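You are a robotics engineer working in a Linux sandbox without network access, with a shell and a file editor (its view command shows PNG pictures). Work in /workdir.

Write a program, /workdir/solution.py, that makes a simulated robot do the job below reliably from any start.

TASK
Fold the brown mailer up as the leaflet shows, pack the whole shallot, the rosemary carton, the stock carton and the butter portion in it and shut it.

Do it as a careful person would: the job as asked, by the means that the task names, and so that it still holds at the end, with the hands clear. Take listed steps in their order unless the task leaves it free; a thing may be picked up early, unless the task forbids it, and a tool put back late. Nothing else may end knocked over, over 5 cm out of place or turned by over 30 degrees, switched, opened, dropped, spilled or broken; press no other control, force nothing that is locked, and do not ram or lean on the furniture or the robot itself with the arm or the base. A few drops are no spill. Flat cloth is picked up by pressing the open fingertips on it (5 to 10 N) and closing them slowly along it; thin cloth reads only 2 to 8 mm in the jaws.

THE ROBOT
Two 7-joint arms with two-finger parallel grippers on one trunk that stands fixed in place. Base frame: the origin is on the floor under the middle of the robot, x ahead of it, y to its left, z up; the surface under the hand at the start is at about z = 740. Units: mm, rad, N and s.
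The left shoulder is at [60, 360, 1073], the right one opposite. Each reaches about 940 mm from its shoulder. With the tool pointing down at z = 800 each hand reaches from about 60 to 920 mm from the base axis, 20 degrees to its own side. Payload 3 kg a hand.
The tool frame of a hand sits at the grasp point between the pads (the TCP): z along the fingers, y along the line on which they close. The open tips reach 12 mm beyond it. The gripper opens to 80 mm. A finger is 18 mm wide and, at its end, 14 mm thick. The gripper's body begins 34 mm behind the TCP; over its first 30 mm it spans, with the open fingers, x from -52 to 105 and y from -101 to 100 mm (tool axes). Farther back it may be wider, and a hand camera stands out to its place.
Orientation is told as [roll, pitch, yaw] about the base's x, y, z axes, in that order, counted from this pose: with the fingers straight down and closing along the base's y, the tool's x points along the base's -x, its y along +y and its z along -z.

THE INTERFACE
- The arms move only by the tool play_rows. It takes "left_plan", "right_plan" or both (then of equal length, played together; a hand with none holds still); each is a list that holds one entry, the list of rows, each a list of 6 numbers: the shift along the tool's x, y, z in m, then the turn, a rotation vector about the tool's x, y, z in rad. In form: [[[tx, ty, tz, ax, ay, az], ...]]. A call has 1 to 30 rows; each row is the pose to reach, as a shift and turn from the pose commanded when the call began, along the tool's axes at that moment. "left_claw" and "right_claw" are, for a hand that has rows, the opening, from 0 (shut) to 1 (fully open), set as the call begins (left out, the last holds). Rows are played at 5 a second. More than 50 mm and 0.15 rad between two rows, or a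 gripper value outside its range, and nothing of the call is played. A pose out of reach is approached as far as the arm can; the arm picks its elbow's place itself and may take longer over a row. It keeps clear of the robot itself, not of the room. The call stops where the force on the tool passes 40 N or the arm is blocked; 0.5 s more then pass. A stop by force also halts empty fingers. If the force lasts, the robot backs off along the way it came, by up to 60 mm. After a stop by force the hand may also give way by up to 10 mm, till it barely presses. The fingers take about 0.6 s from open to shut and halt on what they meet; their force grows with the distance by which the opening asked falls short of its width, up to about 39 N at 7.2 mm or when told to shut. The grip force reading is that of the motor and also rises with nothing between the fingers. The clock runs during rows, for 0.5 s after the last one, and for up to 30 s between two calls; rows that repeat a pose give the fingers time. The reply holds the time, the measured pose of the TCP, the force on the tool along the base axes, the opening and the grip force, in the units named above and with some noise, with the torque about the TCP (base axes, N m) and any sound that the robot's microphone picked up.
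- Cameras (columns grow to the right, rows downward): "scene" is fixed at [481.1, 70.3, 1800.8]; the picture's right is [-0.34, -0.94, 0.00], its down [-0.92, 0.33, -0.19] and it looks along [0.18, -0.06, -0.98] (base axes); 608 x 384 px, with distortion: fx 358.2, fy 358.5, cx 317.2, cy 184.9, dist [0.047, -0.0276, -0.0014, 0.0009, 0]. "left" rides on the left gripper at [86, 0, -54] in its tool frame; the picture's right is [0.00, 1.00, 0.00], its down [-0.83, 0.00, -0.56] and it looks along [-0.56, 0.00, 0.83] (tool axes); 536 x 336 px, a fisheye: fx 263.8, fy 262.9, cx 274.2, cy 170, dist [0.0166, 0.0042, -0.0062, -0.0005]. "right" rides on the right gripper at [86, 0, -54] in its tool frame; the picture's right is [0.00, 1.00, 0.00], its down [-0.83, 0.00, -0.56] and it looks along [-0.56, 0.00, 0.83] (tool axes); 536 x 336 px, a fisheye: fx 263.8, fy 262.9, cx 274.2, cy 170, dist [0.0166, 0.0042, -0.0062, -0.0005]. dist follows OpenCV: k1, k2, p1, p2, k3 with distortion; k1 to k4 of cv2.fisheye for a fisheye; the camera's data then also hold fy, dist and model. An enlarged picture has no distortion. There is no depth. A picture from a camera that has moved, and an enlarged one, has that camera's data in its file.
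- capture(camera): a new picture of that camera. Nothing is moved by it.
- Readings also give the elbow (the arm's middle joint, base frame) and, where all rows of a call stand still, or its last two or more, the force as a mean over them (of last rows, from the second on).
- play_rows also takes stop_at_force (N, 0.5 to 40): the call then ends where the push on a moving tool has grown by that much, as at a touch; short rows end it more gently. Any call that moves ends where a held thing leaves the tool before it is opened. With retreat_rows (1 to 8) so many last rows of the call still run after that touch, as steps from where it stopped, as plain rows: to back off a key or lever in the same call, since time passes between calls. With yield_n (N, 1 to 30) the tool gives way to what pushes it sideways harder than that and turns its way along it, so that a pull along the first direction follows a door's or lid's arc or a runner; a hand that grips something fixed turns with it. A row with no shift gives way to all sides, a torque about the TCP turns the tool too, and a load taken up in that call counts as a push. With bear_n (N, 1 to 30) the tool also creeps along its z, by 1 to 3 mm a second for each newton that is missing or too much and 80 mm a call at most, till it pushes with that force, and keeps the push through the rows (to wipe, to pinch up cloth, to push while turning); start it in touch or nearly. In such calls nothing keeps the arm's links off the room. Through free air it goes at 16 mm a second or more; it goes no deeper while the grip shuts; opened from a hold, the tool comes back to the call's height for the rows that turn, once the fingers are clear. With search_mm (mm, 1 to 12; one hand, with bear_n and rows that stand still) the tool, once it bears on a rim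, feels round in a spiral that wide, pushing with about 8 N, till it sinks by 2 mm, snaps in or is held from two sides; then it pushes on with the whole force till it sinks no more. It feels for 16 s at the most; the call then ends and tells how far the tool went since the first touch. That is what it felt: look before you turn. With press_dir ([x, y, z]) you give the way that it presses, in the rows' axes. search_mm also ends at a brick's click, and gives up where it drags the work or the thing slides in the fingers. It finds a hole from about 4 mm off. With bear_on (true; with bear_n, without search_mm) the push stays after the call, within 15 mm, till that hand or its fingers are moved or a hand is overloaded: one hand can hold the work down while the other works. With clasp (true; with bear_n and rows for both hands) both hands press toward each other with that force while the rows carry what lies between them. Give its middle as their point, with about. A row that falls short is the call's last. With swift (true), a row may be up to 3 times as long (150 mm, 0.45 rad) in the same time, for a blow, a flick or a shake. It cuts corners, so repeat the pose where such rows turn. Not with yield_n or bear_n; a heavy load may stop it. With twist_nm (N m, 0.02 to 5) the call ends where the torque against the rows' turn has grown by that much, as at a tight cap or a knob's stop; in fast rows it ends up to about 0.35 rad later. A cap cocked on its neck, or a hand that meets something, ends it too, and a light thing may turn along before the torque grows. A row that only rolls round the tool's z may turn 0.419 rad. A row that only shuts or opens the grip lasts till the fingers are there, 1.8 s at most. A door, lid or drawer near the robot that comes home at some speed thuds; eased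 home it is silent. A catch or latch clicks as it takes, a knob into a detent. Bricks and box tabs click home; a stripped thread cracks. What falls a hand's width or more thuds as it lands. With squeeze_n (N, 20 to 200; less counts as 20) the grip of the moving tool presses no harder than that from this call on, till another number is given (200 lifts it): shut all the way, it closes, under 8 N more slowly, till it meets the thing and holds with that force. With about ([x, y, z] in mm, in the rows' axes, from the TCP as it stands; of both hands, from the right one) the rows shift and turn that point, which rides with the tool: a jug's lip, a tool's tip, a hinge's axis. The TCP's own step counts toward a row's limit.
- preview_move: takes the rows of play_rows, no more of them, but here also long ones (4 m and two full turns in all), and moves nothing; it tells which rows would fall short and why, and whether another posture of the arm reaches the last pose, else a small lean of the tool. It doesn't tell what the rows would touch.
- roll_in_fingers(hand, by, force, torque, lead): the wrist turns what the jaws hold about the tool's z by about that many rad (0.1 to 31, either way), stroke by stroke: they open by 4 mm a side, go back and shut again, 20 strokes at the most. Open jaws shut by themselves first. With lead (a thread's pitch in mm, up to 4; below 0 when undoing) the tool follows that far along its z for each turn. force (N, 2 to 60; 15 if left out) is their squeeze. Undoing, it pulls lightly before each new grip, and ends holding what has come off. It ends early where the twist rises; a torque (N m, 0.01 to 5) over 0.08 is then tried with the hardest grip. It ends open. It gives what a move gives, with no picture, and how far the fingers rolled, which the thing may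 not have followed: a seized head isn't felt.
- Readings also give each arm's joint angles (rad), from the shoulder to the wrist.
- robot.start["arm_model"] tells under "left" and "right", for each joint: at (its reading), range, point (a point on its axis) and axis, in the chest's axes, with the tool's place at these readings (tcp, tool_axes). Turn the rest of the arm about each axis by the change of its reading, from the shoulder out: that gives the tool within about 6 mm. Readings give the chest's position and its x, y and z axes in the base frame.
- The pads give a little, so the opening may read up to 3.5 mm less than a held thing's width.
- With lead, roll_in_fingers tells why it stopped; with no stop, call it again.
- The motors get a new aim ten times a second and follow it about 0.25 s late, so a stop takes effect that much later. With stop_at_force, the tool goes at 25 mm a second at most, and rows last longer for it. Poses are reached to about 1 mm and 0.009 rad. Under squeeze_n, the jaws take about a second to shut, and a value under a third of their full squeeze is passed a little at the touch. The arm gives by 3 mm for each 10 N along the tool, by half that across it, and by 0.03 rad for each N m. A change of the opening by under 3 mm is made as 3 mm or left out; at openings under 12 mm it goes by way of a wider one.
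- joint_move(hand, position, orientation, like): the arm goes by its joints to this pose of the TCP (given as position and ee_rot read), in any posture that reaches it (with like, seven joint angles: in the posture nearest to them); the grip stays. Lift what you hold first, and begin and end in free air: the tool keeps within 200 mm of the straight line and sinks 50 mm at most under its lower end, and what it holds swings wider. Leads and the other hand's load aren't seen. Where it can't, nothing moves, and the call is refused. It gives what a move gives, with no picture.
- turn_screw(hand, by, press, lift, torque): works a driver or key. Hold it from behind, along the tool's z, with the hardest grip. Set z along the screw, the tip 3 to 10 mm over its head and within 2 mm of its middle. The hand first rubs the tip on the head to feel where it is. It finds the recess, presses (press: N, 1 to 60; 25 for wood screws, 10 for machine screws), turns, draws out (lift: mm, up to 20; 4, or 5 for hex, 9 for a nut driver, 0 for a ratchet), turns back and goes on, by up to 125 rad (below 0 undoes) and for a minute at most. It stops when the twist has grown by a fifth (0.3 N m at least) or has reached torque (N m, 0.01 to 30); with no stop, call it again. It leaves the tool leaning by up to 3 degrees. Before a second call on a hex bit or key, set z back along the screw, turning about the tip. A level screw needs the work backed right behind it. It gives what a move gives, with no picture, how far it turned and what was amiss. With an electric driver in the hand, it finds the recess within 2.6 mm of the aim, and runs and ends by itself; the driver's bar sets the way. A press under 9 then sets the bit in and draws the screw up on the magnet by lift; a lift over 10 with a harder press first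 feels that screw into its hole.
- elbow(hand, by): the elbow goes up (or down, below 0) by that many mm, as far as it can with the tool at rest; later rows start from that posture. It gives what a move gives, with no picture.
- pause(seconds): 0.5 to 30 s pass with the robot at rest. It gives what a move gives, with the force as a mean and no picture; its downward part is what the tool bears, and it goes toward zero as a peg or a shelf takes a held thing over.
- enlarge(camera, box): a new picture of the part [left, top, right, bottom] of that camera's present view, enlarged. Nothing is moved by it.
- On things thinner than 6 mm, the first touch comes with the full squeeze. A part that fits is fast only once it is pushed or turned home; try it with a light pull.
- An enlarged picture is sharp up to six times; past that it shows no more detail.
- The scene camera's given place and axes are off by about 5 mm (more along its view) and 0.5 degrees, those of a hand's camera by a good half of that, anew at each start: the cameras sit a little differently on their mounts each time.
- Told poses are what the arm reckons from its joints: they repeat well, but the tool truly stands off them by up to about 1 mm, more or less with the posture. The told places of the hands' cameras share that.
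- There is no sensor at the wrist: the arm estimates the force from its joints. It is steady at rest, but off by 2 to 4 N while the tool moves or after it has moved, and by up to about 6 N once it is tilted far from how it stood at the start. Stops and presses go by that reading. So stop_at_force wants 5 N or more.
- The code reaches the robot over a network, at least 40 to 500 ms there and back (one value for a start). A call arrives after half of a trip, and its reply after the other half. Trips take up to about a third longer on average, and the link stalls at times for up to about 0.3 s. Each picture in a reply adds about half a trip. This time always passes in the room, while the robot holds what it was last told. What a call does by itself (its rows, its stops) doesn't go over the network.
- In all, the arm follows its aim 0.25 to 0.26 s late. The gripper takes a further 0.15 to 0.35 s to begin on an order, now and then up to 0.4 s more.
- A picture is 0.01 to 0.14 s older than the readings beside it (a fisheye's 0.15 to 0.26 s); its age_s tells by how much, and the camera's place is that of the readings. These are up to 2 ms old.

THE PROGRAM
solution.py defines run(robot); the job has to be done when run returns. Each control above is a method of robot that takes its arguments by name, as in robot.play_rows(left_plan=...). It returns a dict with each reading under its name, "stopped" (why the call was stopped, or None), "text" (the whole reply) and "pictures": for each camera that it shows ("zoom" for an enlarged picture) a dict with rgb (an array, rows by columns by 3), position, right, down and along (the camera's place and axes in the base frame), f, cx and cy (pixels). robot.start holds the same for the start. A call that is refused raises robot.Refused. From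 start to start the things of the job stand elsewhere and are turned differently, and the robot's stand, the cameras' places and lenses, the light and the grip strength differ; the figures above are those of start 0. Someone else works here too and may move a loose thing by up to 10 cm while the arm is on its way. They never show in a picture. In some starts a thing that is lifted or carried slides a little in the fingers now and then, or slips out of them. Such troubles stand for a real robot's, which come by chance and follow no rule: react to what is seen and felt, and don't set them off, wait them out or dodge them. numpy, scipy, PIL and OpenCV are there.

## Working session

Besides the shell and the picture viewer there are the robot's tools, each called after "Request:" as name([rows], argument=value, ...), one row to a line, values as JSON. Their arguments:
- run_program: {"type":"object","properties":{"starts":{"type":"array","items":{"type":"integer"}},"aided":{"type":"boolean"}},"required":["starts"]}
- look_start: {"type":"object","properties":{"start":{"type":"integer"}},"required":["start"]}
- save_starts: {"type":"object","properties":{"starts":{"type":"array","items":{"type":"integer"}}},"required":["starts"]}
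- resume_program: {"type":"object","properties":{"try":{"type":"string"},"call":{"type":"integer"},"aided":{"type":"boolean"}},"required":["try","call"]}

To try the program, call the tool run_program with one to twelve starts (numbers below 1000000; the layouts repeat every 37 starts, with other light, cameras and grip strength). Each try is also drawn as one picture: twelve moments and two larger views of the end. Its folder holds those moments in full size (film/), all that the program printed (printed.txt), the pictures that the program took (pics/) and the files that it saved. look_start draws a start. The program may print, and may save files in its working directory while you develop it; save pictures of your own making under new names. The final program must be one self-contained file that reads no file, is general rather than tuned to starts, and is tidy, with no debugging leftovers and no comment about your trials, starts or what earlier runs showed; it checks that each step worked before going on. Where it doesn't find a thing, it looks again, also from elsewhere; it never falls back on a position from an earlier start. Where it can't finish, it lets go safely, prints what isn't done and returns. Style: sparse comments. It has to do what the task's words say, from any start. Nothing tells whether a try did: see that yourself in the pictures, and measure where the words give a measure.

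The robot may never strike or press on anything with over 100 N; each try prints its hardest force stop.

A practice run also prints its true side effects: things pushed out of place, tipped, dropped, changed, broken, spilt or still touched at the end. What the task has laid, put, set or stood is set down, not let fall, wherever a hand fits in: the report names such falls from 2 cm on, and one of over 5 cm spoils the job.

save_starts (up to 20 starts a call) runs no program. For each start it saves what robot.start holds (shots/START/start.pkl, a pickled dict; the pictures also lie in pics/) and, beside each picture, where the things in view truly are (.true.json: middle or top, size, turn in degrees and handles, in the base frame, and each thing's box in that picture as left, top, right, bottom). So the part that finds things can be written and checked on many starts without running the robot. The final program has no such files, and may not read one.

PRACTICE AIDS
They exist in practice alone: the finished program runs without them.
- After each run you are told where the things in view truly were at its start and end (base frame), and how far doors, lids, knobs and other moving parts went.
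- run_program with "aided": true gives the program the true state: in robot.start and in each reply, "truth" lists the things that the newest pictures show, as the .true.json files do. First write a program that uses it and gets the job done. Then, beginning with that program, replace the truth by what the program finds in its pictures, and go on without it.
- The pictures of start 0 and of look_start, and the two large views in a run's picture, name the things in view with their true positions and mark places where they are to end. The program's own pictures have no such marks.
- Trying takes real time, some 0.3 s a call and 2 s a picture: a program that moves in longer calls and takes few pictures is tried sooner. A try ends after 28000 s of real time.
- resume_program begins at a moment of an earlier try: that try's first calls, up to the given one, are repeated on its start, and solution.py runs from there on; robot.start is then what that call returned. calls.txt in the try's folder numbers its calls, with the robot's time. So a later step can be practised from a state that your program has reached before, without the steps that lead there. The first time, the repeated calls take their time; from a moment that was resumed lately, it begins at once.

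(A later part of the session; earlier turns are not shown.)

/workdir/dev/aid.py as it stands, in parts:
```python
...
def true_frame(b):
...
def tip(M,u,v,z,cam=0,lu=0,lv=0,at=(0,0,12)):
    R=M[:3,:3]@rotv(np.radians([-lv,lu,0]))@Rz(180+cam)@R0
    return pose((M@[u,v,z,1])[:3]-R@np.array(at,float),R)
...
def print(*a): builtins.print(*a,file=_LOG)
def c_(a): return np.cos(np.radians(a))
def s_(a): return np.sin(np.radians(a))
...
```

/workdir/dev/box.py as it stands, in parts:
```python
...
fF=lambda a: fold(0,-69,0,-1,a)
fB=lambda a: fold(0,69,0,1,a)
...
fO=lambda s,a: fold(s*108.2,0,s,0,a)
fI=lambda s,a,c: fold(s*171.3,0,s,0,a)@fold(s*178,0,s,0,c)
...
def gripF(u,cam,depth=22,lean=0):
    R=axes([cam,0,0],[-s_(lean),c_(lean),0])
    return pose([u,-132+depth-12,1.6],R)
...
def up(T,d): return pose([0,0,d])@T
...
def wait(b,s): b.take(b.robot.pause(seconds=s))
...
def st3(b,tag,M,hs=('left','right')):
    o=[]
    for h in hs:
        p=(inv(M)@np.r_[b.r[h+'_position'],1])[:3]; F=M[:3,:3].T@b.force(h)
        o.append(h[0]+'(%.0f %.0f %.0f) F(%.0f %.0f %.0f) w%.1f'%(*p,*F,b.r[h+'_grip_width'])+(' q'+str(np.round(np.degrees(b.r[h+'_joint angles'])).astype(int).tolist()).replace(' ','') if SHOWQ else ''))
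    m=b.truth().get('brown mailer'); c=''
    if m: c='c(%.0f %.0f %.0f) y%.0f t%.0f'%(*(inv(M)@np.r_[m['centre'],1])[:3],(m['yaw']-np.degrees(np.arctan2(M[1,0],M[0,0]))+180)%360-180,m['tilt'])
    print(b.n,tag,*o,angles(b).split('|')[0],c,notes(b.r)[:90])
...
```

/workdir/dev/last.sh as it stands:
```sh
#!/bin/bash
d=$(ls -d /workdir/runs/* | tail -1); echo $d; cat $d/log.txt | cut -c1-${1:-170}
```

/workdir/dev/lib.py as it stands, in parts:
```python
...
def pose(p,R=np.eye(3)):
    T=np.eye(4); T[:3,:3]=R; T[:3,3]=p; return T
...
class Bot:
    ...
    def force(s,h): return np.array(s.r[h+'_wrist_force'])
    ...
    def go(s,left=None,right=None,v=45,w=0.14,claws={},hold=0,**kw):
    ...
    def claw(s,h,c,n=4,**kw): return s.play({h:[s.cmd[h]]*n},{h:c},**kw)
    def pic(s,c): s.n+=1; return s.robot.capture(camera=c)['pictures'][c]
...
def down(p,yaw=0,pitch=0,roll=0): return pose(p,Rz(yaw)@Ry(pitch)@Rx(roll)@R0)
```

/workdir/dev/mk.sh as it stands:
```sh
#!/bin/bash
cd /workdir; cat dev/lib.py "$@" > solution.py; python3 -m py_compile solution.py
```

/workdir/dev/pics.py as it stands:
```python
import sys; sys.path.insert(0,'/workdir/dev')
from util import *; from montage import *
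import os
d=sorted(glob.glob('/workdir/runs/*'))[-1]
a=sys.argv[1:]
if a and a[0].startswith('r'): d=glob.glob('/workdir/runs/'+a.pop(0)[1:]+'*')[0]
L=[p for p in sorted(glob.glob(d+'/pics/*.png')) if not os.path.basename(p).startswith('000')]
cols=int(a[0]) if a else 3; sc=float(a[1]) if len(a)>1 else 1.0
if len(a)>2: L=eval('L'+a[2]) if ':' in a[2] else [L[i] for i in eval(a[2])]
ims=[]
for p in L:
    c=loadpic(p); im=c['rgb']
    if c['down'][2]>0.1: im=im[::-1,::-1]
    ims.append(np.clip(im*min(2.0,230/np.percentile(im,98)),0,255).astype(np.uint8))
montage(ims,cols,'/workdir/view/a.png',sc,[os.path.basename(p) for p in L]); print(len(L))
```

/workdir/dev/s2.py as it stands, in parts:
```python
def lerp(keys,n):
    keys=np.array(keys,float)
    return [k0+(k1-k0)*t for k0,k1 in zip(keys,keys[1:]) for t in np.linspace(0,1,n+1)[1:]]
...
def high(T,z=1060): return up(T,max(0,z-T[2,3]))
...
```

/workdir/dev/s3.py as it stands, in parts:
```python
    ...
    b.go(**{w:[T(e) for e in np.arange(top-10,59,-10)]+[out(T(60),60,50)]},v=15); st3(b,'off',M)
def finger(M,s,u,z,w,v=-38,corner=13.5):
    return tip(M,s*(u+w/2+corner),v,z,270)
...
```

Request:
resume_program(try="040_start5", call=85, aided=true)

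```text
start 5: the program ran to its end; ended at 305 s after 16 calls; force stops 0; side effects: kit box front is still touched; kit box left inner is still touched; picture: runs/043_start5/film.png
truly, at the start (base frame, mm): brown mailer middle [613.0, 9.0, 742.0], turned -172.0 degrees; whole shallot middle [640.0, 304.0, 755.0], turned -166.0 degrees; brown mailer inside top [614.0, 5.0, 743.0], turned -172.0 degrees; rosemary carton middle [480.0, 249.0, 751.0], turned -50.0 degrees; stock carton middle [588.0, -419.0, 751.0], turned 68.0 degrees; butter portion middle [448.0, -336.0, 751.0], turned 58.0 degrees; brown mailer right lid wing middle [523.0, -208.0, 742.0], turned to 0.0 degrees (shut 90.0, open 0.0); brown mailer front wall middle [599.0, 108.0, 742.0], turned to -0.0 degrees (shut 90.0, open 0.0); brown mailer lid middle [642.0, -189.0, 742.0], turned to -0.0 degrees (shut 90.0, open 0.0); brown mailer tuck flap middle [655.0, -283.0, 742.0], turned to 0.0 degrees (shut 90.0, open 0.0); brown mailer left front ear middle [734.0, 126.0, 742.0], turned to -0.0 degrees (shut 90.0, open 0.0); brown mailer right back ear middle [493.0, -109.0, 742.0], turned to -0.0 degrees (shut 90.0, open 0.0); brown mailer right front ear middle [465.0, 88.0, 742.0], turned to -0.0 degrees (shut 90.0, open 0.0); brown mailer back wall middle [628.0, -91.0, 742.0], turned to 0.0 degrees (shut 90.0, open 0.0); brown mailer left outer wall middle [752.0, 29.0, 742.0], turned to 0.0 degrees (shut 90.0, open 0.0); brown mailer right outer wall middle [475.0, -11.0, 742.0], turned to 0.0 degrees (shut 90.0, open 0.0)
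truly, at the end (base frame, mm): brown mailer middle [501.0, -5.0, 741.0], turned -90.0 degrees; whole shallot middle [690.0, 369.0, 755.0], turned 180.0 degrees; brown mailer inside top [505.0, -5.0, 743.0], turned -90.0 degrees; rosemary carton middle [541.0, 389.0, 751.0], turned 0.0 degrees; stock carton middle [588.0, -419.0, 751.0], turned 68.0 degrees; butter portion middle [439.0, -410.0, 751.0], turned 0.0 degrees; brown mailer left inner wall middle [501.0, 101.0, 832.0], turned to 15.9 degrees (shut 90.0, open 0.0); brown mailer front wall middle [432.0, -5.0, 773.0], turned to 89.9 degrees (shut 90.0, open 0.0); brown mailer left wall top middle [501.0, 122.0, 805.0], turned to 40.2 degrees (shut 90.0, open 0.0); brown mailer left front ear middle [463.0, 100.0, 772.0], turned to 88.6 degrees (shut 90.0, open 0.0); brown mailer left outer wall middle [501.0, 113.0, 772.0], turned to 71.7 degrees (shut 90.0, open 0.0); brown mailer right front ear middle [433.0, -141.0, 772.0], turned to 0.6 degrees (shut 90.0, open 0.0); brown mailer left back ear middle [553.0, 104.0, 781.0], turned to 81.7 degrees (shut 90.0, open 0.0); brown mailer right outer wall middle [502.0, -145.0, 742.0], turned to 0.5 degrees (shut 90.0, open 0.0); brown mailer left lid wing middle [620.0, 116.0, 864.0], turned to 0.5 degrees (shut 90.0, open 0.0); brown mailer back wall middle [582.0, -5.0, 771.0], turned to 68.0 degrees (shut 90.0, open 0.0)
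truly, parts that move: brown mailer right lid wing turns from 90 (shut) to 0 (open) degrees: 0 at the start, 0 to 0 on the way, 0 at the end; brown mailer front wall turns from 90 (shut) to 0 (open) degrees: -0 at the start, -0 to 90.3 on the way, 89.9 at the end; brown mailer lid turns from 90 (shut) to 0 (open) degrees: -0 at the start, -0 to -0 on the way, -0 at the end; brown mailer tuck flap turns from 90 (shut) to 0 (open) degrees: 0 at the start, 0 to 0 on the way, 0 at the end; brown mailer left front ear turns from 90 (shut) to 0 (open) degrees: -0 at the start, -0 to 88.6 on the way, 88.6 at the end; brown mailer right back ear turns from 90 (shut) to 0 (open) degrees: -0 at the start, -0 to 0.1 on the way, 0.1 at the end; brown mailer right front ear turns from 90 (shut) to 0 (open) degrees: -0 at the start, -0 to 0.6 on the way, 0.6 at the end; brown mailer back wall turns from 90 (shut) to 0 (open) degrees: 0 at the start, 0 to 68 on the way, 68 at the end
```

```bash
cd /workdir; dev/last.sh 200
```

```text
/workdir/runs/043_start5
3 up l(-276 -29 40) F(2 1 0) w0.0 r(44 -89 104) F(-3 1 -0) w2.9 F=48 B=68 LFe=80 LBe=82 RO=1  c(-2 -8 29) y0 t22 
4 under l(-248 -28 39) F(-10 3 -1) w0.0 r(47 -90 104) F(7 -1 1) w3.0 F=51 B=68 LFe=80 LBe=82 LO=2 RO=1 LT=1 LI=1  c(4 -9 29) y0 t21 
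5 down l(-230 -29 42) F(-4 4 3) w0.0 r(46 -89 53) F(3 -1 3) w2.9 F=70 B=68 LFe=80 RFe=1 LBe=81 LO=6 RO=1 LT=19 LI=16  c(2 -2 3) y0 t1 
6 press l(-230 -29 42) F(-3 2 2) w0.0 r(46 -70 55) F(3 -1 13) w2.9 F=90 B=68 LFe=80 RFe=1 LBe=81 LO=6 LT=20 LI=16  c(2 -2 1) y0 t0 
CALL 6
7 a25 l(-222 -29 52) F(-2 2 0) w0.0 F=90 B=68 LFe=80 RFe=1 LBe=81 LO=7 LT=25 LI=18  c(2 -2 1) y0 t0 
8 a35 l(-210 -29 66) F(-1 1 -0) w0.0 F=90 B=68 LFe=80 RFe=1 LBe=81 LO=13 LT=30 LI=19  c(2 -2 1) y0 t0 
9 a45 l(-195 -30 78) F(-1 3 -1) w0.0 F=89 B=68 LFe=80 RFe=1 LBe=81 LO=20 LT=38 LI=19  c(2 -1 1) y0 t0 
10 a55 l(-181 -30 90) F(-1 0 -1) w0.0 F=89 B=68 LFe=84 RFe=1 LBe=81 LO=29 LT=41 LI=18  c(1 -1 1) y0 t0 
11 a65 l(-165 -30 99) F(-1 1 1) w0.0 F=90 B=68 LFe=86 RFe=1 LBe=81 LO=40 LT=42 LI=17  c(1 -1 1) y0 t0 
12 a75 l(-148 -31 106) F(1 3 2) w0.0 F=90 B=68 LFe=87 RFe=1 LBe=81 LO=51 LT=41 LI=16  c(1 -1 1) y0 t0 
13 a85 l(-131 -30 109) F(-0 2 1) w0.0 F=90 B=68 LFe=88 RFe=1 LBe=81 LO=61 LT=40 LI=16  c(1 -1 2) y0 t0 
14 a95 l(-113 -30 109) F(-0 -0 1) w0.0 F=90 B=68 LFe=89 RFe=1 LBe=82 LO=72 LT=40 LI=16  c(1 -1 1) y0 t0 
```

```bash
cd /workdir
python3 - <<'E'
s=open('/workdir/dev/s3.py').read()
s=s[:s.index('def finger(')]+'''def finger(M,s,u,z,w,v=-5,corner=13.5,lean=0):
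    R=tip(M,0,0,0,270,s*lean)[:3,:3]; y=np.sign(-s*(M[:3,0]@R[:,1]))
    return pose((M@[s*u,v,z,1])[:3]-R@[0,y*(w/2+corner),12],R)
def chain_pt(O,T,I,r):
    p=fO(1,O)@fI(1,T,I)@[178+r,0,0,1]; return p[0],p[2]
def chain_lift(b,w,h,s,M,W=48):
    G=lambda u,z,l=8: finger(M,s,u,z,W,lean=l)
    H=lambda a=90: M@fF(a)@gripF(-s*45,-s,21,25)
    b.go(**{h:[H(),up(H(75),3),up(H(72),42)]},v=10,hold=1)
    b.go(**{w:[G(262,90),G(250,14)]},claws={w:W/80}); b.pic(w)
    b.go(**{w:G(236,14)},v=3,hold=1); st3(b,'edge',M)
    b.go(**{w:[G(235,17),G(231,22),G(225,30)],h:[up(H(74),28),up(H(77),14),H(80)]},v=4,hold=1); st3(b,'down',M)
    b.go(**{h:[H(),up(H(),-7)]},v=3,hold=1); st3(b,'press',M)
    for a,R,l in ((25,116,8),(35,112,5),(50,108,0),(70,108,0),(90,108,0),(105,107,0),(116,105,0)):
        b.go(**{w:G(108+R*c_(a),R*s_(a),l)},v=4,hold=1); st3(b,f'a{a}',M,[w])
def chain_roll(b,w,s,M,W=48):
    def path(a,O=90):
        T=min(a*0.65,90)
        if a<=90: return finger(M,s,*chain_pt(O,T,a-T,51),W)
        return finger(M,s,*chain_pt(O,T,a-T,37.5),W,corner=0)
    for e0,e1 in ((60,75),(75,90),(90,105),(105,120),(120,135)):
        b.go(**{w:[path(a) for a in np.linspace(e0,e1,6)[1:]]},hold=1); st3(b,f'r{e1}',M,[w])
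'''
open('/workdir/dev/s3.py','w').write(s)
E
cat > dev/m.py <<'E'
def main(b):
    M=true_frame(b); s=-1; w='left'; h='right'
    b.cmd[h]=up(M@fF(90)@gripF(45,1,21,25),-7)
    chain_lift(b,w,h,s,M); print('CALL',b.n); b.pic(w)
    chain_roll(b,w,s,M); print('CALL',b.n)
    b.pic('left'); b.pic('right')
E
dev/mk.sh dev/aid.py dev/box.py dev/clr.py dev/s2.py dev/s3.py dev/m.py
```

```text
(no output)
```

Request:
resume_program(try="040_start5", call=85, aided=true)

```text
start 5: the program ran to its end; ended at 314 s after 21 calls; force stops 1, the hardest at 42 N; side effects: kit box front is still touched; kit box left inner is still touched; picture: runs/044_start5/film.png
truly, at the start (base frame, mm): brown mailer middle [613.0, 9.0, 742.0], turned -172.0 degrees; whole shallot middle [640.0, 304.0, 755.0], turned -166.0 degrees; brown mailer inside top [614.0, 5.0, 743.0], turned -172.0 degrees; rosemary carton middle [480.0, 249.0, 751.0], turned -50.0 degrees; stock carton middle [588.0, -419.0, 751.0], turned 68.0 degrees; butter portion middle [448.0, -336.0, 751.0], turned 58.0 degrees; brown mailer right lid wing middle [523.0, -208.0, 742.0], turned to 0.0 degrees (shut 90.0, open 0.0); brown mailer front wall middle [599.0, 108.0, 742.0], turned to -0.0 degrees (shut 90.0, open 0.0); brown mailer lid middle [642.0, -189.0, 742.0], turned to -0.0 degrees (shut 90.0, open 0.0); brown mailer tuck flap middle [655.0, -283.0, 742.0], turned to 0.0 degrees (shut 90.0, open 0.0); brown mailer left front ear middle [734.0, 126.0, 742.0], turned to -0.0 degrees (shut 90.0, open 0.0); brown mailer right back ear middle [493.0, -109.0, 742.0], turned to -0.0 degrees (shut 90.0, open 0.0); brown mailer right front ear middle [465.0, 88.0, 742.0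], turned to -0.0 degrees (shut 90.0, open 0.0); brown mailer back wall middle [628.0, -91.0, 742.0], turned to 0.0 degrees (shut 90.0, open 0.0); brown mailer left outer wall middle [752.0, 29.0, 742.0], turned to 0.0 degrees (shut 90.0, open 0.0); brown mailer right outer wall middle [475.0, -11.0, 742.0], turned to 0.0 degrees (shut 90.0, open 0.0)
truly, at the end (base frame, mm): brown mailer middle [502.0, -4.0, 741.0], turned -90.0 degrees; whole shallot middle [690.0, 369.0, 755.0], turned 180.0 degrees; brown mailer inside top [506.0, -4.0, 743.0], turned -90.0 degrees; rosemary carton middle [541.0, 389.0, 751.0], turned 0.0 degrees; stock carton middle [588.0, -419.0, 751.0], turned 68.0 degrees; butter portion middle [439.0, -410.0, 751.0], turned 0.0 degrees; brown mailer left inner wall middle [502.0, 69.0, 810.0], turned to 56.8 degrees (shut 90.0, open 0.0); brown mailer left wall top middle [502.0, 102.0, 807.0], turned to 33.7 degrees (shut 90.0, open 0.0); brown mailer front wall middle [432.0, -4.0, 773.0], turned to 89.2 degrees (shut 90.0, open 0.0); brown mailer left outer wall middle [502.0, 104.0, 773.0], turned to 90.4 degrees (shut 90.0, open 0.0); brown mailer left front ear middle [464.0, 101.0, 772.0], turned to 90.0 degrees (shut 90.0, open 0.0); brown mailer left back ear middle [552.0, 91.0, 779.0], turned to 108.1 degrees (shut 90.0, open 0.0); brown mailer right front ear middle [432.0, -140.0, 772.0], turned to 0.1 degrees (shut 90.0, open 0.0); brown mailer left lid wing middle [611.0, 117.0, 868.0], turned to 0.5 degrees (shut 90.0, open 0.0); brown mailer back wall middle [580.0, -4.0, 772.0], turned to 72.4 degrees (shut 90.0, open 0.0); brown mailer right outer wall middle [502.0, -144.0, 742.0], turned to 0.4 degrees (shut 90.0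, open 0.0)
truly, parts that move: brown mailer right lid wing turns from 90 (shut) to 0 (open) degrees: 0 at the start, 0 to 0 on the way, 0 at the end; brown mailer front wall turns from 90 (shut) to 0 (open) degrees: -0 at the start, -0 to 90.8 on the way, 89.2 at the end; brown mailer lid turns from 90 (shut) to 0 (open) degrees: -0 at the start, -0 to -0 on the way, -0 at the end; brown mailer tuck flap turns from 90 (shut) to 0 (open) degrees: 0 at the start, 0 to 0 on the way, 0 at the end; brown mailer left front ear turns from 90 (shut) to 0 (open) degrees: -0 at the start, -0 to 108.9 on the way, 90 at the end; brown mailer right back ear turns from 90 (shut) to 0 (open) degrees: -0 at the start, -0 to 0.1 on the way, 0.1 at the end; brown mailer right front ear turns from 90 (shut) to 0 (open) degrees: -0 at the start, -0 to 0.1 on the way, 0.1 at the end; brown mailer back wall turns from 90 (shut) to 0 (open) degrees: 0 at the start, 0 to 72.4 on the way, 72.4 at the end
```

```bash
cd /workdir; dev/last.sh 200
```

```text
/workdir/runs/044_start5
4 edge l(-276 -4 19) F(-4 1 -1) w46.8 r(46 -88 94) F(2 -0 -1) w2.9 F=55 B=68 LFe=80 LBe=82 LO=1 RO=1  c(1 -7 23) y0 t18 
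5 down l(-267 -3 36) F(-4 2 0) w46.4 r(47 -81 56) F(5 -2 3) w2.9 F=81 B=68 LFe=80 LBe=82 LO=7 RO=1 LT=12 LI=11  c(2 -3 3) y0 t1 
6 press l(-266 -3 37) F(-6 2 1) w46.2 r(47 -71 55) F(6 -3 16) w2.9 F=91 B=68 LFe=80 LBe=81 LO=5 LT=12 LI=12  c(2 -3 1) y1 t0 
7 a25 l(-253 -3 56) F(-4 4 0) w46.9 F=91 B=68 LFe=80 LBe=81 LO=6 LT=29 LI=15  c(2 -3 2) y1 t0 
8 a35 l(-238 -4 73) F(-3 3 -0) w47.2 F=90 B=68 LFe=80 LBe=81 LO=11 LT=39 LI=15  c(2 -3 1) y1 t0 
9 a50 l(-215 -5 94) F(-1 3 -2) w47.5 F=89 B=68 LFe=80 LBe=81 LO=19 LT=52 LI=14  c(1 -2 1) y0 t0 
10 a70 l(-183 -5 113) F(1 2 0) w47.5 F=90 B=68 LFe=85 LBe=81 LO=36 LT=56 LI=13  c(0 -1 1) y0 t0 
11 a90 l(-146 -5 120) F(0 -1 0) w47.5 F=90 B=68 LFe=88 LBe=81 LO=57 LT=57 LI=12  c(0 -1 1) y0 t0 
12 a105 l(-118 -6 115) F(-0 1 1) w47.7 F=90 B=68 LFe=88 LBe=82 LO=72 LT=59 LI=12  c(0 -1 1) y0 t0 
13 a116 l(-99 -5 106) F(-0 -0 2) w47.9 F=90 B=68 LFe=89 LBe=94 LO=82 LT=60 LI=12  c(0 -1 1) y0 t0 
CALL 13
15 r75 l(-90 -5 98) F(4 -0 6) w48.4 F=90 B=69 LFe=90 LBe=104 LO=88 LT=54 LI=22  c(0 -1 1) y0 t0 
16 r90 l(-86 -5 86) F(6 -1 10) w48.8 F=90 B=70 LFe=90 LBe=107 LO=90 LT=32 LI=54  c(0 -1 1) y0 t0 
17 r105 l(-86 -5 82) F(3 -8 25) w48.4 F=89 B=71 LFe=109 LBe=108 LO=91 LT=23 LI=68  c(0 -1 1) y0 t0 
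ABORT 18 stops so far: 1, the hardest at 42 N / stopped in row 5 (left hand): the force on the tool passed its limit at 42 N (the readings are from after the stop); the commanded pose is now the measu
```

```bash
cd /workdir
cat > dev/m.py <<'E'
def main(b):
    M=true_frame(b); s=-1; w='left'; h='right'
    b.cmd[h]=up(M@fF(90)@gripF(45,1,21,25),-7)
    T=b.cmd[w]; b.pic(w)
    b.go(**{w:up(T,-6)},v=1,hold=1); st3(b,'p',M,[w])
    for i in range(3): wait(b,10); st3(b,'wait',M,[w])
    for i in range(3):
        b.go(**{w:[pose(M[:3,:3]@[d,0,-6])@T for d in (-5,3,-5,3,-5,3,0)]},v=4,hold=1); st3(b,'wig',M,[w])
    for i in range(2):
        b.go(**{w:[up(T,d) for d in (3,-7,3,-7,3,-7,3,-7)]},v=5,hold=1); st3(b,'tap',M,[w])
E
dev/mk.sh dev/aid.py dev/box.py dev/clr.py dev/s2.py dev/s3.py dev/m.py
```

```text
(no output)
```

Request:
resume_program(try="044_start5", call=101, aided=true)

```text
start 5: the program ran to its end; ended at 358 s after 12 calls; force stops 1, the hardest at 40 N; side effects: kit box front is still touched; kit box right front ear is still touched; kit box left roll is still touched; kit box left inner is still touched; picture: runs/045_start5/film.png
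truly, at the start (base frame, mm): brown mailer middle [613.0, 9.0, 742.0], turned -172.0 degrees; whole shallot middle [640.0, 304.0, 755.0], turned -166.0 degrees; brown mailer inside top [614.0, 5.0, 743.0], turned -172.0 degrees; rosemary carton middle [480.0, 249.0, 751.0], turned -50.0 degrees; stock carton middle [588.0, -419.0, 751.0], turned 68.0 degrees; butter portion middle [448.0, -336.0, 751.0], turned 58.0 degrees; brown mailer right lid wing middle [523.0, -208.0, 742.0], turned to 0.0 degrees (shut 90.0, open 0.0); brown mailer front wall middle [599.0, 108.0, 742.0], turned to -0.0 degrees (shut 90.0, open 0.0); brown mailer lid middle [642.0, -189.0, 742.0], turned to -0.0 degrees (shut 90.0, open 0.0); brown mailer tuck flap middle [655.0, -283.0, 742.0], turned to 0.0 degrees (shut 90.0, open 0.0); brown mailer left front ear middle [734.0, 126.0, 742.0], turned to -0.0 degrees (shut 90.0, open 0.0); brown mailer right back ear middle [493.0, -109.0, 742.0], turned to -0.0 degrees (shut 90.0, open 0.0); brown mailer right front ear middle [465.0, 88.0, 742.0], turned to -0.0 degrees (shut 90.0, open 0.0); brown mailer back wall middle [628.0, -91.0, 742.0], turned to 0.0 degrees (shut 90.0, open 0.0); brown mailer left outer wall middle [752.0, 29.0, 742.0], turned to 0.0 degrees (shut 90.0, open 0.0); brown mailer right outer wall middle [475.0, -11.0, 742.0], turned to 0.0 degrees (shut 90.0, open 0.0)
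truly, at the end (base frame, mm): brown mailer middle [501.0, -4.0, 742.0], turned -90.0 degrees; whole shallot middle [690.0, 369.0, 755.0], turned 180.0 degrees; brown mailer inside top [505.0, -4.0, 743.0], turned -90.0 degrees; rosemary carton middle [541.0, 389.0, 751.0], turned 0.0 degrees; stock carton middle [588.0, -419.0, 751.0], turned 68.0 degrees; butter portion middle [439.0, -410.0, 751.0], turned 0.0 degrees; brown mailer left inner wall middle [501.0, 73.0, 807.0], turned to 49.4 degrees (shut 90.0, open 0.0); brown mailer left wall top middle [501.0, 106.0, 807.0], turned to 48.8 degrees (shut 90.0, open 0.0); brown mailer front wall middle [432.0, -4.0, 773.0], turned to 89.5 degrees (shut 90.0, open 0.0); brown mailer left outer wall middle [501.0, 107.0, 773.0], turned to 86.3 degrees (shut 90.0, open 0.0); brown mailer left front ear middle [463.0, 102.0, 772.0], turned to 89.4 degrees (shut 90.0, open 0.0); brown mailer left back ear middle [546.0, 102.0, 778.0], turned to 88.6 degrees (shut 90.0, open 0.0); brown mailer right front ear middle [432.0, -140.0, 772.0], turned to 0.5 degrees (shut 90.0, open 0.0); brown mailer left lid wing middle [600.0, 117.0, 870.0], turned to 0.5 degrees (shut 90.0, open 0.0); brown mailer back wall middle [577.0, -3.0, 772.0], turned to 76.8 degrees (shut 90.0, open 0.0); brown mailer right outer wall middle [501.0, -144.0, 742.0], turned to 0.4 degrees (shut 90.0, open 0.0)
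truly, parts that move: brown mailer right lid wing turns from 90 (shut) to 0 (open) degrees: 0 at the start, 0 to 0 on the way, 0 at the end; brown mailer front wall turns from 90 (shut) to 0 (open) degrees: -0 at the start, -0 to 90.8 on the way, 89.5 at the end; brown mailer lid turns from 90 (shut) to 0 (open) degrees: -0 at the start, -0 to -0 on the way, -0 at the end; brown mailer tuck flap turns from 90 (shut) to 0 (open) degrees: 0 at the start, 0 to 0 on the way, 0 at the end; brown mailer left front ear turns from 90 (shut) to 0 (open) degrees: -0 at the start, -0 to 90.1 on the way, 89.4 at the end; brown mailer right back ear turns from 90 (shut) to 0 (open) degrees: -0 at the start, -0 to -0 on the way, -0 at the end; brown mailer right front ear turns from 90 (shut) to 0 (open) degrees: -0 at the start, -0.8 to 0.5 on the way, 0.5 at the end; brown mailer back wall turns from 90 (shut) to 0 (open) degrees: 0 at the start, 0 to 78.2 on the way, 76.8 at the end
```

```bash
cd /workdir; dev/last.sh 200
```

```text
/workdir/runs/045_start5
2 p l(-86 -3 83) F(4 -4 16) w48.4 F=90 B=71 LFe=90 LBe=108 LO=90 LT=28 LI=62  c(0 0 1) y0 t0 
3 wait l(-87 -3 80) F(5 -2 8) w48.8 F=90 B=74 LFe=90 LBe=110 LO=90 LT=33 LI=62  c(0 0 1) y0 t0 
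4 wait l(-87 -3 78) F(4 -2 6) w48.4 F=90 B=76 LFe=90 LBe=110 LO=89 LT=37 LI=60  c(0 0 1) y0 t0 
5 wait l(-88 -3 78) F(3 -1 4) w48.1 F=90 B=78 LFe=90 RFe=-1 LBe=109 LO=88 LT=41 LI=58  c(0 0 1) y0 t0 
6 wig l(-89 -3 76) F(2 1 2) w48.1 F=90 B=78 LFe=89 LBe=90 LO=87 LT=50 LI=52  c(0 0 1) y0 t0 
7 wig l(-89 -3 76) F(1 -0 1) w48.1 F=90 B=78 LFe=90 LBe=90 LO=88 LT=50 LI=52  c(0 0 1) y0 t0 
8 wig l(-89 -4 76) F(2 2 2) w48.0 F=90 B=78 LFe=90 LBe=92 LO=88 LT=50 LI=52  c(0 0 1) y0 t0 
ABORT 9 stops so far: 1, the hardest at 40 N / stopped in row 5 (left hand): the force on the tool passed its limit at 40 N (the readings are from after the stop); the commanded pose is now the measur
```

```bash
cd /workdir
cat > dev/m.py <<'E'
def main(b):
    M=true_frame(b); s=-1; w='left'; h='right'; W=48
    b.cmd[h]=up(M@fF(90)@gripF(45,1,21,25),-7); b.pic(w)
    def path(a,O=90):
        T=min(a*0.5,90)
        return finger(M,s,*chain_pt(O,T,a-T,37.5),W,corner=0)
    for a in range(98,136,4):
        b.go(**{w:path(a)},v=1,hold=1)
        for i in range(12):
            if b.force(w)[2]<14: break
            wait(b,3)
        st3(b,f'r{a} {i}',M,[w])
    print('CALL',b.n); b.pic(w); b.pic(h)
E
dev/mk.sh dev/aid.py dev/box.py dev/clr.py dev/s2.py dev/s3.py dev/m.py
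```

```text
(no output)
```

Request:
resume_program(try="044_start5", call=101, aided=true)

```text
start 5: the program ran to its end; ended at 352 s after 19 calls; force stops 0; side effects: kit box front is still touched; kit box right front ear is still touched; kit box left inner is still touched; picture: runs/046_start5/film.png
truly, at the start (base frame, mm): brown mailer middle [613.0, 9.0, 742.0], turned -172.0 degrees; whole shallot middle [640.0, 304.0, 755.0], turned -166.0 degrees; brown mailer inside top [614.0, 5.0, 743.0], turned -172.0 degrees; rosemary carton middle [480.0, 249.0, 751.0], turned -50.0 degrees; stock carton middle [588.0, -419.0, 751.0], turned 68.0 degrees; butter portion middle [448.0, -336.0, 751.0], turned 58.0 degrees; brown mailer right lid wing middle [523.0, -208.0, 742.0], turned to 0.0 degrees (shut 90.0, open 0.0); brown mailer front wall middle [599.0, 108.0, 742.0], turned to -0.0 degrees (shut 90.0, open 0.0); brown mailer lid middle [642.0, -189.0, 742.0], turned to -0.0 degrees (shut 90.0, open 0.0); brown mailer tuck flap middle [655.0, -283.0, 742.0], turned to 0.0 degrees (shut 90.0, open 0.0); brown mailer left front ear middle [734.0, 126.0, 742.0], turned to -0.0 degrees (shut 90.0, open 0.0); brown mailer right back ear middle [493.0, -109.0, 742.0], turned to -0.0 degrees (shut 90.0, open 0.0); brown mailer right front ear middle [465.0, 88.0, 742.0], turned to -0.0 degrees (shut 90.0, open 0.0); brown mailer back wall middle [628.0, -91.0, 742.0], turned to 0.0 degrees (shut 90.0, open 0.0); brown mailer left outer wall middle [752.0, 29.0, 742.0], turned to 0.0 degrees (shut 90.0, open 0.0); brown mailer right outer wall middle [475.0, -11.0, 742.0], turned to 0.0 degrees (shut 90.0, open 0.0)
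truly, at the end (base frame, mm): brown mailer middle [501.0, -3.0, 741.0], turned -90.0 degrees; whole shallot middle [690.0, 369.0, 755.0], turned 180.0 degrees; brown mailer inside top [505.0, -3.0, 743.0], turned -90.0 degrees; rosemary carton middle [541.0, 389.0, 751.0], turned 0.0 degrees; stock carton middle [588.0, -419.0, 751.0], turned 68.0 degrees; butter portion middle [439.0, -410.0, 751.0], turned 0.0 degrees; brown mailer left inner wall middle [500.0, 83.0, 787.0], turned to 91.3 degrees (shut 90.0, open 0.0); brown mailer left wall top middle [500.0, 107.0, 807.0], turned to 48.3 degrees (shut 90.0, open 0.0); brown mailer left outer wall middle [500.0, 107.0, 773.0], turned to 86.4 degrees (shut 90.0, open 0.0); brown mailer left front ear middle [462.0, 102.0, 772.0], turned to 89.4 degrees (shut 90.0, open 0.0); brown mailer front wall middle [431.0, -3.0, 773.0], turned to 89.6 degrees (shut 90.0, open 0.0); brown mailer left back ear middle [541.0, 103.0, 775.0], turned to 89.0 degrees (shut 90.0, open 0.0); brown mailer right front ear middle [432.0, -139.0, 772.0], turned to 0.5 degrees (shut 90.0, open 0.0); brown mailer left lid wing middle [583.0, 118.0, 873.0], turned to 0.5 degrees (shut 90.0, open 0.0); brown mailer back wall middle [573.0, -3.0, 773.0], turned to 84.0 degrees (shut 90.0, open 0.0); brown mailer right outer wall middle [501.0, -143.0, 742.0], turned to 0.4 degrees (shut 90.0, open 0.0)
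truly, parts that move: brown mailer right lid wing turns from 90 (shut) to 0 (open) degrees: 0 at the start, 0 to 0 on the way, 0 at the end; brown mailer front wall turns from 90 (shut) to 0 (open) degrees: -0 at the start, -0 to 89.6 on the way, 89.6 at the end; brown mailer lid turns from 90 (shut) to 0 (open) degrees: -0 at the start, -0 to -0 on the way, -0 at the end; brown mailer tuck flap turns from 90 (shut) to 0 (open) degrees: 0 at the start, 0 to 0 on the way, 0 at the end; brown mailer left front ear turns from 90 (shut) to 0 (open) degrees: -0 at the start, -0 to 90 on the way, 89.4 at the end; brown mailer right back ear turns from 90 (shut) to 0 (open) degrees: -0 at the start, -0 to -0 on the way, -0 at the end; brown mailer right front ear turns from 90 (shut) to 0 (open) degrees: -0 at the start, -1 to 0.5 on the way, 0.5 at the end; brown mailer back wall turns from 90 (shut) to 0 (open) degrees: 0 at the start, 0 to 84 on the way, 84 at the end
```

```bash
cd /workdir; dev/last.sh 200
```

```text
/workdir/runs/046_start5
5 r98 3 l(-89 -4 79) F(7 1 13) w49.2 F=90 B=75 LFe=90 LBe=107 LO=89 LT=28 LI=69  c(0 0 1) y0 t0 
7 r102 1 l(-89 -4 77) F(8 -0 13) w49.4 F=90 B=77 LFe=90 LBe=108 LO=89 LT=31 LI=69  c(-1 0 1) y0 t0 
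9 r106 1 l(-90 -4 73) F(7 -0 11) w49.4 F=90 B=80 LFe=90 LBe=107 LO=89 LT=32 LI=73  c(-1 0 1) y0 t0 
10 r110 0 l(-90 -4 71) F(9 -1 14) w49.6 F=90 B=81 LFe=90 LBe=107 LO=90 LT=32 LI=75  c(-1 0 1) y0 t0 
12 r114 1 l(-92 -4 66) F(5 0 8) w48.8 F=90 B=84 LFe=90 RFe=-1 LBe=102 LO=88 LT=34 LI=82  c(-1 0 1) y0 t0 
13 r118 0 l(-96 -5 60) F(5 -1 3) w48.1 F=90 B=83 LFe=89 RFe=-1 LBe=89 LO=84 LT=48 LI=79  c(-1 0 1) y0 t0 
14 r122 0 l(-97 -5 57) F(5 -2 3) w48.4 F=90 B=83 LFe=89 LBe=89 LO=85 LT=47 LI=83  c(-1 0 1) y0 t0 
15 r126 0 l(-98 -5 56) F(6 0 3) w48.4 F=90 B=84 LFe=89 LBe=89 LO=85 LT=47 LI=85  c(-1 0 1) y0 t0 
16 r130 0 l(-99 -5 53) F(6 0 1) w48.4 F=90 B=84 LFe=89 LBe=89 LO=86 LT=47 LI=89  c(-1 0 1) y0 t0 
17 r134 0 l(-101 -5 50) F(6 0 2) w48.4 F=90 B=84 LFe=89 LBe=89 LO=86 LT=48 LI=91  c(-1 0 1) y0 t0 
CALL 17
```

```bash
cd /workdir
cat > dev/m.py <<'E'
def main(b):
    M=true_frame(b); s=-1; w='left'; h='right'; W=48
    b.cmd[h]=up(M@fF(90)@gripF(45,1,21,25),-7); b.pic(w)
    for u,z,W in ((102,33,36),(103,30,26),(104,28,18),(104.5,27,0)):
        b.go(**{w:tip(M,s*u,-5,z,270)},v=2,claws={w:W/80},hold=4); st3(b,f'W{W}',M,[w])
    wait(b,2); st3(b,'w',M,[w])
    print('CALL',b.n)
    b.claw(w,0.4,4); st3(b,'open',M,[w]); b.go(**{w:up(b.cmd[w],80)}); st3(b,'up',M,[w]); b.pic(w); b.pic(h)
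E
dev/mk.sh dev/aid.py dev/box.py dev/clr.py dev/s2.py dev/s3.py dev/m.py
```

```text
(no output)
```

Request:
resume_program(try="046_start5", call=118, aided=true)

```text
start 5: the program ran to its end; ended at 367 s after 10 calls; force stops 0; side effects: kit box front is still touched; kit box right front ear is still touched; picture: runs/047_start5/film.png
truly, at the start (base frame, mm): brown mailer middle [613.0, 9.0, 742.0], turned -172.0 degrees; whole shallot middle [640.0, 304.0, 755.0], turned -166.0 degrees; brown mailer inside top [614.0, 5.0, 743.0], turned -172.0 degrees; rosemary carton middle [480.0, 249.0, 751.0], turned -50.0 degrees; stock carton middle [588.0, -419.0, 751.0], turned 68.0 degrees; butter portion middle [448.0, -336.0, 751.0], turned 58.0 degrees; brown mailer right lid wing middle [523.0, -208.0, 742.0], turned to 0.0 degrees (shut 90.0, open 0.0); brown mailer front wall middle [599.0, 108.0, 742.0], turned to -0.0 degrees (shut 90.0, open 0.0); brown mailer lid middle [642.0, -189.0, 742.0], turned to -0.0 degrees (shut 90.0, open 0.0); brown mailer tuck flap middle [655.0, -283.0, 742.0], turned to 0.0 degrees (shut 90.0, open 0.0); brown mailer left front ear middle [734.0, 126.0, 742.0], turned to -0.0 degrees (shut 90.0, open 0.0); brown mailer right back ear middle [493.0, -109.0, 742.0], turned to -0.0 degrees (shut 90.0, open 0.0); brown mailer right front ear middle [465.0, 88.0, 742.0], turned to -0.0 degrees (shut 90.0, open 0.0); brown mailer back wall middle [628.0, -91.0, 742.0], turned to 0.0 degrees (shut 90.0, open 0.0); brown mailer left outer wall middle [752.0, 29.0, 742.0], turned to 0.0 degrees (shut 90.0, open 0.0); brown mailer right outer wall middle [475.0, -11.0, 742.0], turned to 0.0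 degrees (shut 90.0, open 0.0)
truly, at the end (base frame, mm): brown mailer middle [501.0, -3.0, 741.0], turned -90.0 degrees; whole shallot middle [690.0, 369.0, 755.0], turned 180.0 degrees; brown mailer inside top [505.0, -3.0, 743.0], turned -90.0 degrees; rosemary carton middle [541.0, 389.0, 751.0], turned 0.0 degrees; stock carton middle [588.0, -419.0, 751.0], turned 68.0 degrees; butter portion middle [439.0, -410.0, 751.0], turned 0.0 degrees; brown mailer front wall middle [431.0, -3.0, 773.0], turned to 89.6 degrees (shut 90.0, open 0.0); brown mailer left inner wall middle [500.0, 118.0, 811.0], turned to 70.5 degrees (shut 90.0, open 0.0); brown mailer left wall top middle [500.0, 145.0, 794.0], turned to 32.4 degrees (shut 90.0, open 0.0); brown mailer left front ear middle [462.0, 104.0, 772.0], turned to 87.0 degrees (shut 90.0, open 0.0); brown mailer right front ear middle [432.0, -139.0, 772.0], turned to 0.5 degrees (shut 90.0, open 0.0); brown mailer left back ear middle [545.0, 107.0, 778.0], turned to 81.6 degrees (shut 90.0, open 0.0); brown mailer left outer wall middle [500.0, 125.0, 766.0], turned to 51.2 degrees (shut 90.0, open 0.0); brown mailer left lid wing middle [598.0, 118.0, 871.0], turned to 0.5 degrees (shut 90.0, open 0.0); brown mailer right outer wall middle [501.0, -143.0, 742.0], turned to 0.4 degrees (shut 90.0, open 0.0); brown mailer lid middle [598.0, -2.0, 869.0], turned to -0.5 degrees (shut 90.0, open 0.0)
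truly, parts that move: brown mailer right lid wing turns from 90 (shut) to 0 (open) degrees: 0 at the start, 0 to 0 on the way, 0 at the end; brown mailer front wall turns from 90 (shut) to 0 (open) degrees: -0 at the start, -0 to 89.6 on the way, 89.6 at the end; brown mailer lid turns from 90 (shut) to 0 (open) degrees: -0 at the start, -0.5 to -0 on the way, -0.5 at the end; brown mailer tuck flap turns from 90 (shut) to 0 (open) degrees: 0 at the start, 0 to 0 on the way, 0 at the end; brown mailer left front ear turns from 90 (shut) to 0 (open) degrees: -0 at the start, -0 to 90 on the way, 87 at the end; brown mailer right back ear turns from 90 (shut) to 0 (open) degrees: -0 at the start, -0 to -0 on the way, -0 at the end; brown mailer right front ear turns from 90 (shut) to 0 (open) degrees: -0 at the start, -1 to 0.6 on the way, 0.5 at the end; brown mailer back wall turns from 90 (shut) to 0 (open) degrees: 0 at the start, 0 to 84.5 on the way, 83.9 at the end
```

```bash
cd /workdir; dev/last.sh 250; python3 dev/pics.py 3 0.8
```

```text
/workdir/runs/047_start5
2 W36 l(-102 -5 45) F(3 0 2) w36.6 F=90 B=84 LFe=90 LBe=89 LO=88 LT=54 LI=99  c(0 0 1) y-0 t0 
3 W26 l(-103 -5 41) F(4 1 2) w25.9 F=90 B=84 LFe=90 LBe=90 LO=89 LT=55 LI=108  c(0 0 1) y-0 t0 
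4 W18 l(-104 -5 40) F(3 1 3) w18.4 F=90 B=84 LFe=90 LBe=90 LO=90 LT=56 LI=114  c(0 0 1) y-0 t0 
5 W0 l(-106 -5 39) F(1 -1 1) w8.8 F=90 B=84 LFe=90 RFe=1 LBe=90 LO=90 LT=59 LI=121  c(0 0 2) y-0 t0 
6 w l(-106 -5 39) F(1 -0 1) w8.8 F=90 B=84 LFe=90 RFe=1 LBe=90 LO=90 LT=59 LI=120  c(0 0 2) y-0 t0 
CALL 6
7 open l(-106 -5 39) F(4 0 1) w32.2 F=90 B=84 LFe=90 RFe=1 LBe=90 LO=89 LT=51 LI=112  c(0 0 1) y-0 t0 
8 up l(-106 -4 118) F(0 1 -0) w31.8 F=90 LFe=87 LBe=82 LO=51 LT=32 LI=70  c(0 0 1) y-0 t0 
3
```

```bash
cd /workdir; cat > dev/m.py <<'E'
def main(b):
    M=true_frame(b); s=-1; w='left'; h='right'; W=48
    b.cmd[h]=up(M@fF(90)@gripF(45,1,21,25),-7); b.pic(w)
    for u,z,W in ((102,33,36),(103,30,26),(104,28,18),(105,27,12),(105,24,12),(105,22,12),(105,20,12),(105,18,12),(105,16,12),(105,16,0)):
        b.go(**{w:tip(M,s*u,-5,z,270)},v=2,claws={w:W/80},hold=3); st3(b,f'W{W}',M,[w])
    print('CALL',b.n)
    b.claw(w,0.4,4); st3(b,'open',M,[w]); b.go(**{w:up(b.cmd[w],80)}); st3(b,'up',M,[w]); b.pic(w); b.pic(h)
E
dev/mk.sh dev/aid.py dev/box.py dev/clr.py dev/s2.py dev/s3.py dev/m.py
```

```text
(no output)
```

Request:
resume_program(try="046_start5", call=118, aided=true)

```text
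start 5: the program ran to its end; ended at 375 s after 15 calls; force stops 0; side effects: kit box front is still touched; kit box right front ear is still touched; picture: runs/048_start5/film.png
truly, at the start (base frame, mm): brown mailer middle [613.0, 9.0, 742.0], turned -172.0 degrees; whole shallot middle [640.0, 304.0, 755.0], turned -166.0 degrees; brown mailer inside top [614.0, 5.0, 743.0], turned -172.0 degrees; rosemary carton middle [480.0, 249.0, 751.0], turned -50.0 degrees; stock carton middle [588.0, -419.0, 751.0], turned 68.0 degrees; butter portion middle [448.0, -336.0, 751.0], turned 58.0 degrees; brown mailer right lid wing middle [523.0, -208.0, 742.0], turned to 0.0 degrees (shut 90.0, open 0.0); brown mailer front wall middle [599.0, 108.0, 742.0], turned to -0.0 degrees (shut 90.0, open 0.0); brown mailer lid middle [642.0, -189.0, 742.0], turned to -0.0 degrees (shut 90.0, open 0.0); brown mailer tuck flap middle [655.0, -283.0, 742.0], turned to 0.0 degrees (shut 90.0, open 0.0); brown mailer left front ear middle [734.0, 126.0, 742.0], turned to -0.0 degrees (shut 90.0, open 0.0); brown mailer right back ear middle [493.0, -109.0, 742.0], turned to -0.0 degrees (shut 90.0, open 0.0); brown mailer right front ear middle [465.0, 88.0, 742.0], turned to -0.0 degrees (shut 90.0, open 0.0); brown mailer back wall middle [628.0, -91.0, 742.0], turned to 0.0 degrees (shut 90.0, open 0.0); brown mailer left outer wall middle [752.0, 29.0, 742.0], turned to 0.0 degrees (shut 90.0, open 0.0); brown mailer right outer wall middle [475.0, -11.0, 742.0], turned to 0.0 degrees (shut 90.0, open 0.0)
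truly, at the end (base frame, mm): brown mailer middle [501.0, -3.0, 741.0], turned -90.0 degrees; whole shallot middle [690.0, 369.0, 755.0], turned 180.0 degrees; brown mailer inside top [505.0, -3.0, 743.0], turned -90.0 degrees; rosemary carton middle [541.0, 389.0, 751.0], turned 0.0 degrees; stock carton middle [588.0, -419.0, 751.0], turned 68.0 degrees; butter portion middle [439.0, -410.0, 751.0], turned 0.0 degrees; brown mailer left inner wall middle [500.0, 116.0, 808.0], turned to 70.5 degrees (shut 90.0, open 0.0); brown mailer front wall middle [431.0, -3.0, 773.0], turned to 89.5 degrees (shut 90.0, open 0.0); brown mailer left wall top middle [500.0, 145.0, 794.0], turned to 37.7 degrees (shut 90.0, open 0.0); brown mailer left front ear middle [462.0, 104.0, 772.0], turned to 87.0 degrees (shut 90.0, open 0.0); brown mailer left outer wall middle [500.0, 125.0, 766.0], turned to 51.5 degrees (shut 90.0, open 0.0); brown mailer left back ear middle [545.0, 107.0, 778.0], turned to 81.6 degrees (shut 90.0, open 0.0); brown mailer right front ear middle [432.0, -139.0, 772.0], turned to 0.4 degrees (shut 90.0, open 0.0); brown mailer left lid wing middle [598.0, 119.0, 871.0], turned to 0.5 degrees (shut 90.0, open 0.0); brown mailer right outer wall middle [501.0, -143.0, 742.0], turned to 0.4 degrees (shut 90.0, open 0.0); brown mailer lid middle [598.0, -2.0, 869.0], turned to -0.5 degrees (shut 90.0, open 0.0)
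truly, parts that move: brown mailer right lid wing turns from 90 (shut) to 0 (open) degrees: 0 at the start, 0 to 0 on the way, 0 at the end; brown mailer front wall turns from 90 (shut) to 0 (open) degrees: -0 at the start, -0 to 89.6 on the way, 89.5 at the end; brown mailer lid turns from 90 (shut) to 0 (open) degrees: -0 at the start, -0.5 to -0 on the way, -0.5 at the end; brown mailer tuck flap turns from 90 (shut) to 0 (open) degrees: 0 at the start, 0 to 0 on the way, 0 at the end; brown mailer left front ear turns from 90 (shut) to 0 (open) degrees: -0 at the start, -0 to 89.9 on the way, 87 at the end; brown mailer right back ear turns from 90 (shut) to 0 (open) degrees: -0 at the start, -0 to -0 on the way, -0 at the end; brown mailer right front ear turns from 90 (shut) to 0 (open) degrees: -0 at the start, -0 to 0.5 on the way, 0.4 at the end; brown mailer back wall turns from 90 (shut) to 0 (open) degrees: 0 at the start, 0 to 84.5 on the way, 82.9 at the end
```

```bash
cd /workdir; dev/last.sh 250; python3 dev/pics.py 3 0.8
```

```text
/workdir/runs/048_start5
2 W36 l(-102 -5 45) F(3 0 2) w36.6 F=90 B=84 LFe=90 LBe=89 LO=88 LT=54 LI=99  c(0 0 1) y-0 t0 
3 W26 l(-104 -5 41) F(4 1 3) w25.9 F=90 B=84 LFe=90 LBe=90 LO=89 LT=56 LI=107  c(0 0 1) y-0 t0 
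4 W18 l(-104 -5 40) F(4 -2 3) w18.4 F=90 B=84 LFe=90 LBe=90 LO=90 LT=56 LI=114  c(0 0 1) y-0 t0 
5 W12 l(-105 -5 39) F(4 -1 3) w12.8 F=90 B=84 LFe=90 LBe=90 LO=90 LT=56 LI=120  c(0 0 1) y-0 t0 
6 W12 l(-105 -5 36) F(3 -1 2) w12.9 F=90 B=84 LFe=90 LBe=90 LO=90 LT=56 LI=120  c(0 0 1) y-0 t0 
7 W12 l(-105 -5 35) F(2 -1 4) w12.8 F=90 B=84 LFe=90 LBe=90 LO=90 LT=56 LI=120  c(0 0 1) y-0 t0 
8 W12 l(-105 -4 35) F(2 -1 10) w12.8 F=90 B=83 LFe=90 LBe=90 LO=90 LT=59 LI=117  c(0 0 1) y-0 t0 
9 W12 l(-105 -4 34) F(1 -2 13) w12.6 F=90 B=84 LFe=90 LBe=90 LO=90 LT=64 LI=112  c(0 0 1) y-0 t0 
10 W12 l(-105 -4 34) F(-0 -6 19) w12.4 F=90 B=84 LFe=90 LBe=90 LO=90 LT=70 LI=107  c(0 0 1) y-0 t0 
11 W0 l(-106 -4 34) F(-1 -5 20) w10.3 F=90 B=84 LFe=90 LBe=90 LO=90 LT=70 LI=109  c(0 0 1) y-0 t0 
CALL 11
12 open l(-106 -4 35) F(2 1 2) w32.4 F=90 B=83 LFe=90 LBe=90 LO=89 LT=61 LI=104  c(0 0 1) y-0 t0 
13 up l(-106 -5 107) F(2 -0 -1) w32.1 F=90 LFe=87 LBe=82 LO=52 LT=38 LI=71  c(0 0 2) y-0 t0 
3
```

```bash
cd /workdir
cat > dev/m.py <<'E'
def main(b):
    M=true_frame(b); w='left'; h='right'
    b.go(**{h:M@fF(75)@gripF(26,1)}); b.claw(h,0.3,3)
    H=lambda z: tip(M,205,10,z,0,22,0,(9,0,12))
    b.go(**{h:[up(b.cmd[h],80),H(130),H(12)]},claws={h:0.5}); b.go(**{h:H(3.2-7)},v=2,hold=1); st3(b,'hold',M,[h])
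    def P(a,s,d=0):
        p=fB(a)@[0,69+s,-d,1]; return tip(M,-30,p[1],p[2],270,at=(9,0,12))
    b.go(**{w:[down([480,330,1100],0),up(P(65,240,25),90),P(65,240,15)]},claws={w:0}); b.pic('scene'); st3(b,'near',M,[w])
    for a0,a1,s0,s1 in ((65,95,240,240),(95,125,240,238),(125,135,238,190),(135,142,190,140),(142,147,140,100),(147,151,100,70),(151,155,70,50),(155,160,50,50)):
        b.go(**{w:[P(*k) for k in lerp([(a0,s0),(a1,s1)],6)]},v=10,hold=1); st3(b,f'a{a1}',M,[w])
    wait(b,12); st3(b,'held',M,[w]); b.pic('scene')
    b.go(**{w:[P(*k) for k in lerp([(160,50),(150,70),(140,140),(130,200),(115,240),(80,245)],4)]+[up(P(80,245,20),70)]},v=15,hold=1); wait(b,2); st3(b,'free',M,[w]); print('CALL',b.n)
    def Q(a,s=52,d=0):
        p=fF(a)@[0,-69-s,-d,1]; return tip(M,-30,p[1],p[2],270,at=(-9,0,12))
    b.go(**{w:[high(Q(74,52,20)),Q(74,52,15)]}); 
    for a0,a1 in ((74,110),(110,135),(135,145),(145,150),(150,155),(155,160)):
        b.go(**{w:[Q(a) for a in np.linspace(a0,a1,7)[1:]]},v=10,hold=1); st3(b,f'f{a1}',M,[w])
    wait(b,12); st3(b,'held',M,[w])
    b.go(**{w:[Q(a) for a in range(155,74,-8)]+[up(Q(74,52,20),80)]},v=15,hold=1); st3(b,'free',M,[w]); print('CALL',b.n); b.pic('scene')
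E
dev/mk.sh dev/aid.py dev/box.py dev/clr.py dev/s2.py dev/s3.py dev/m.py
```

```text
(no output)
```

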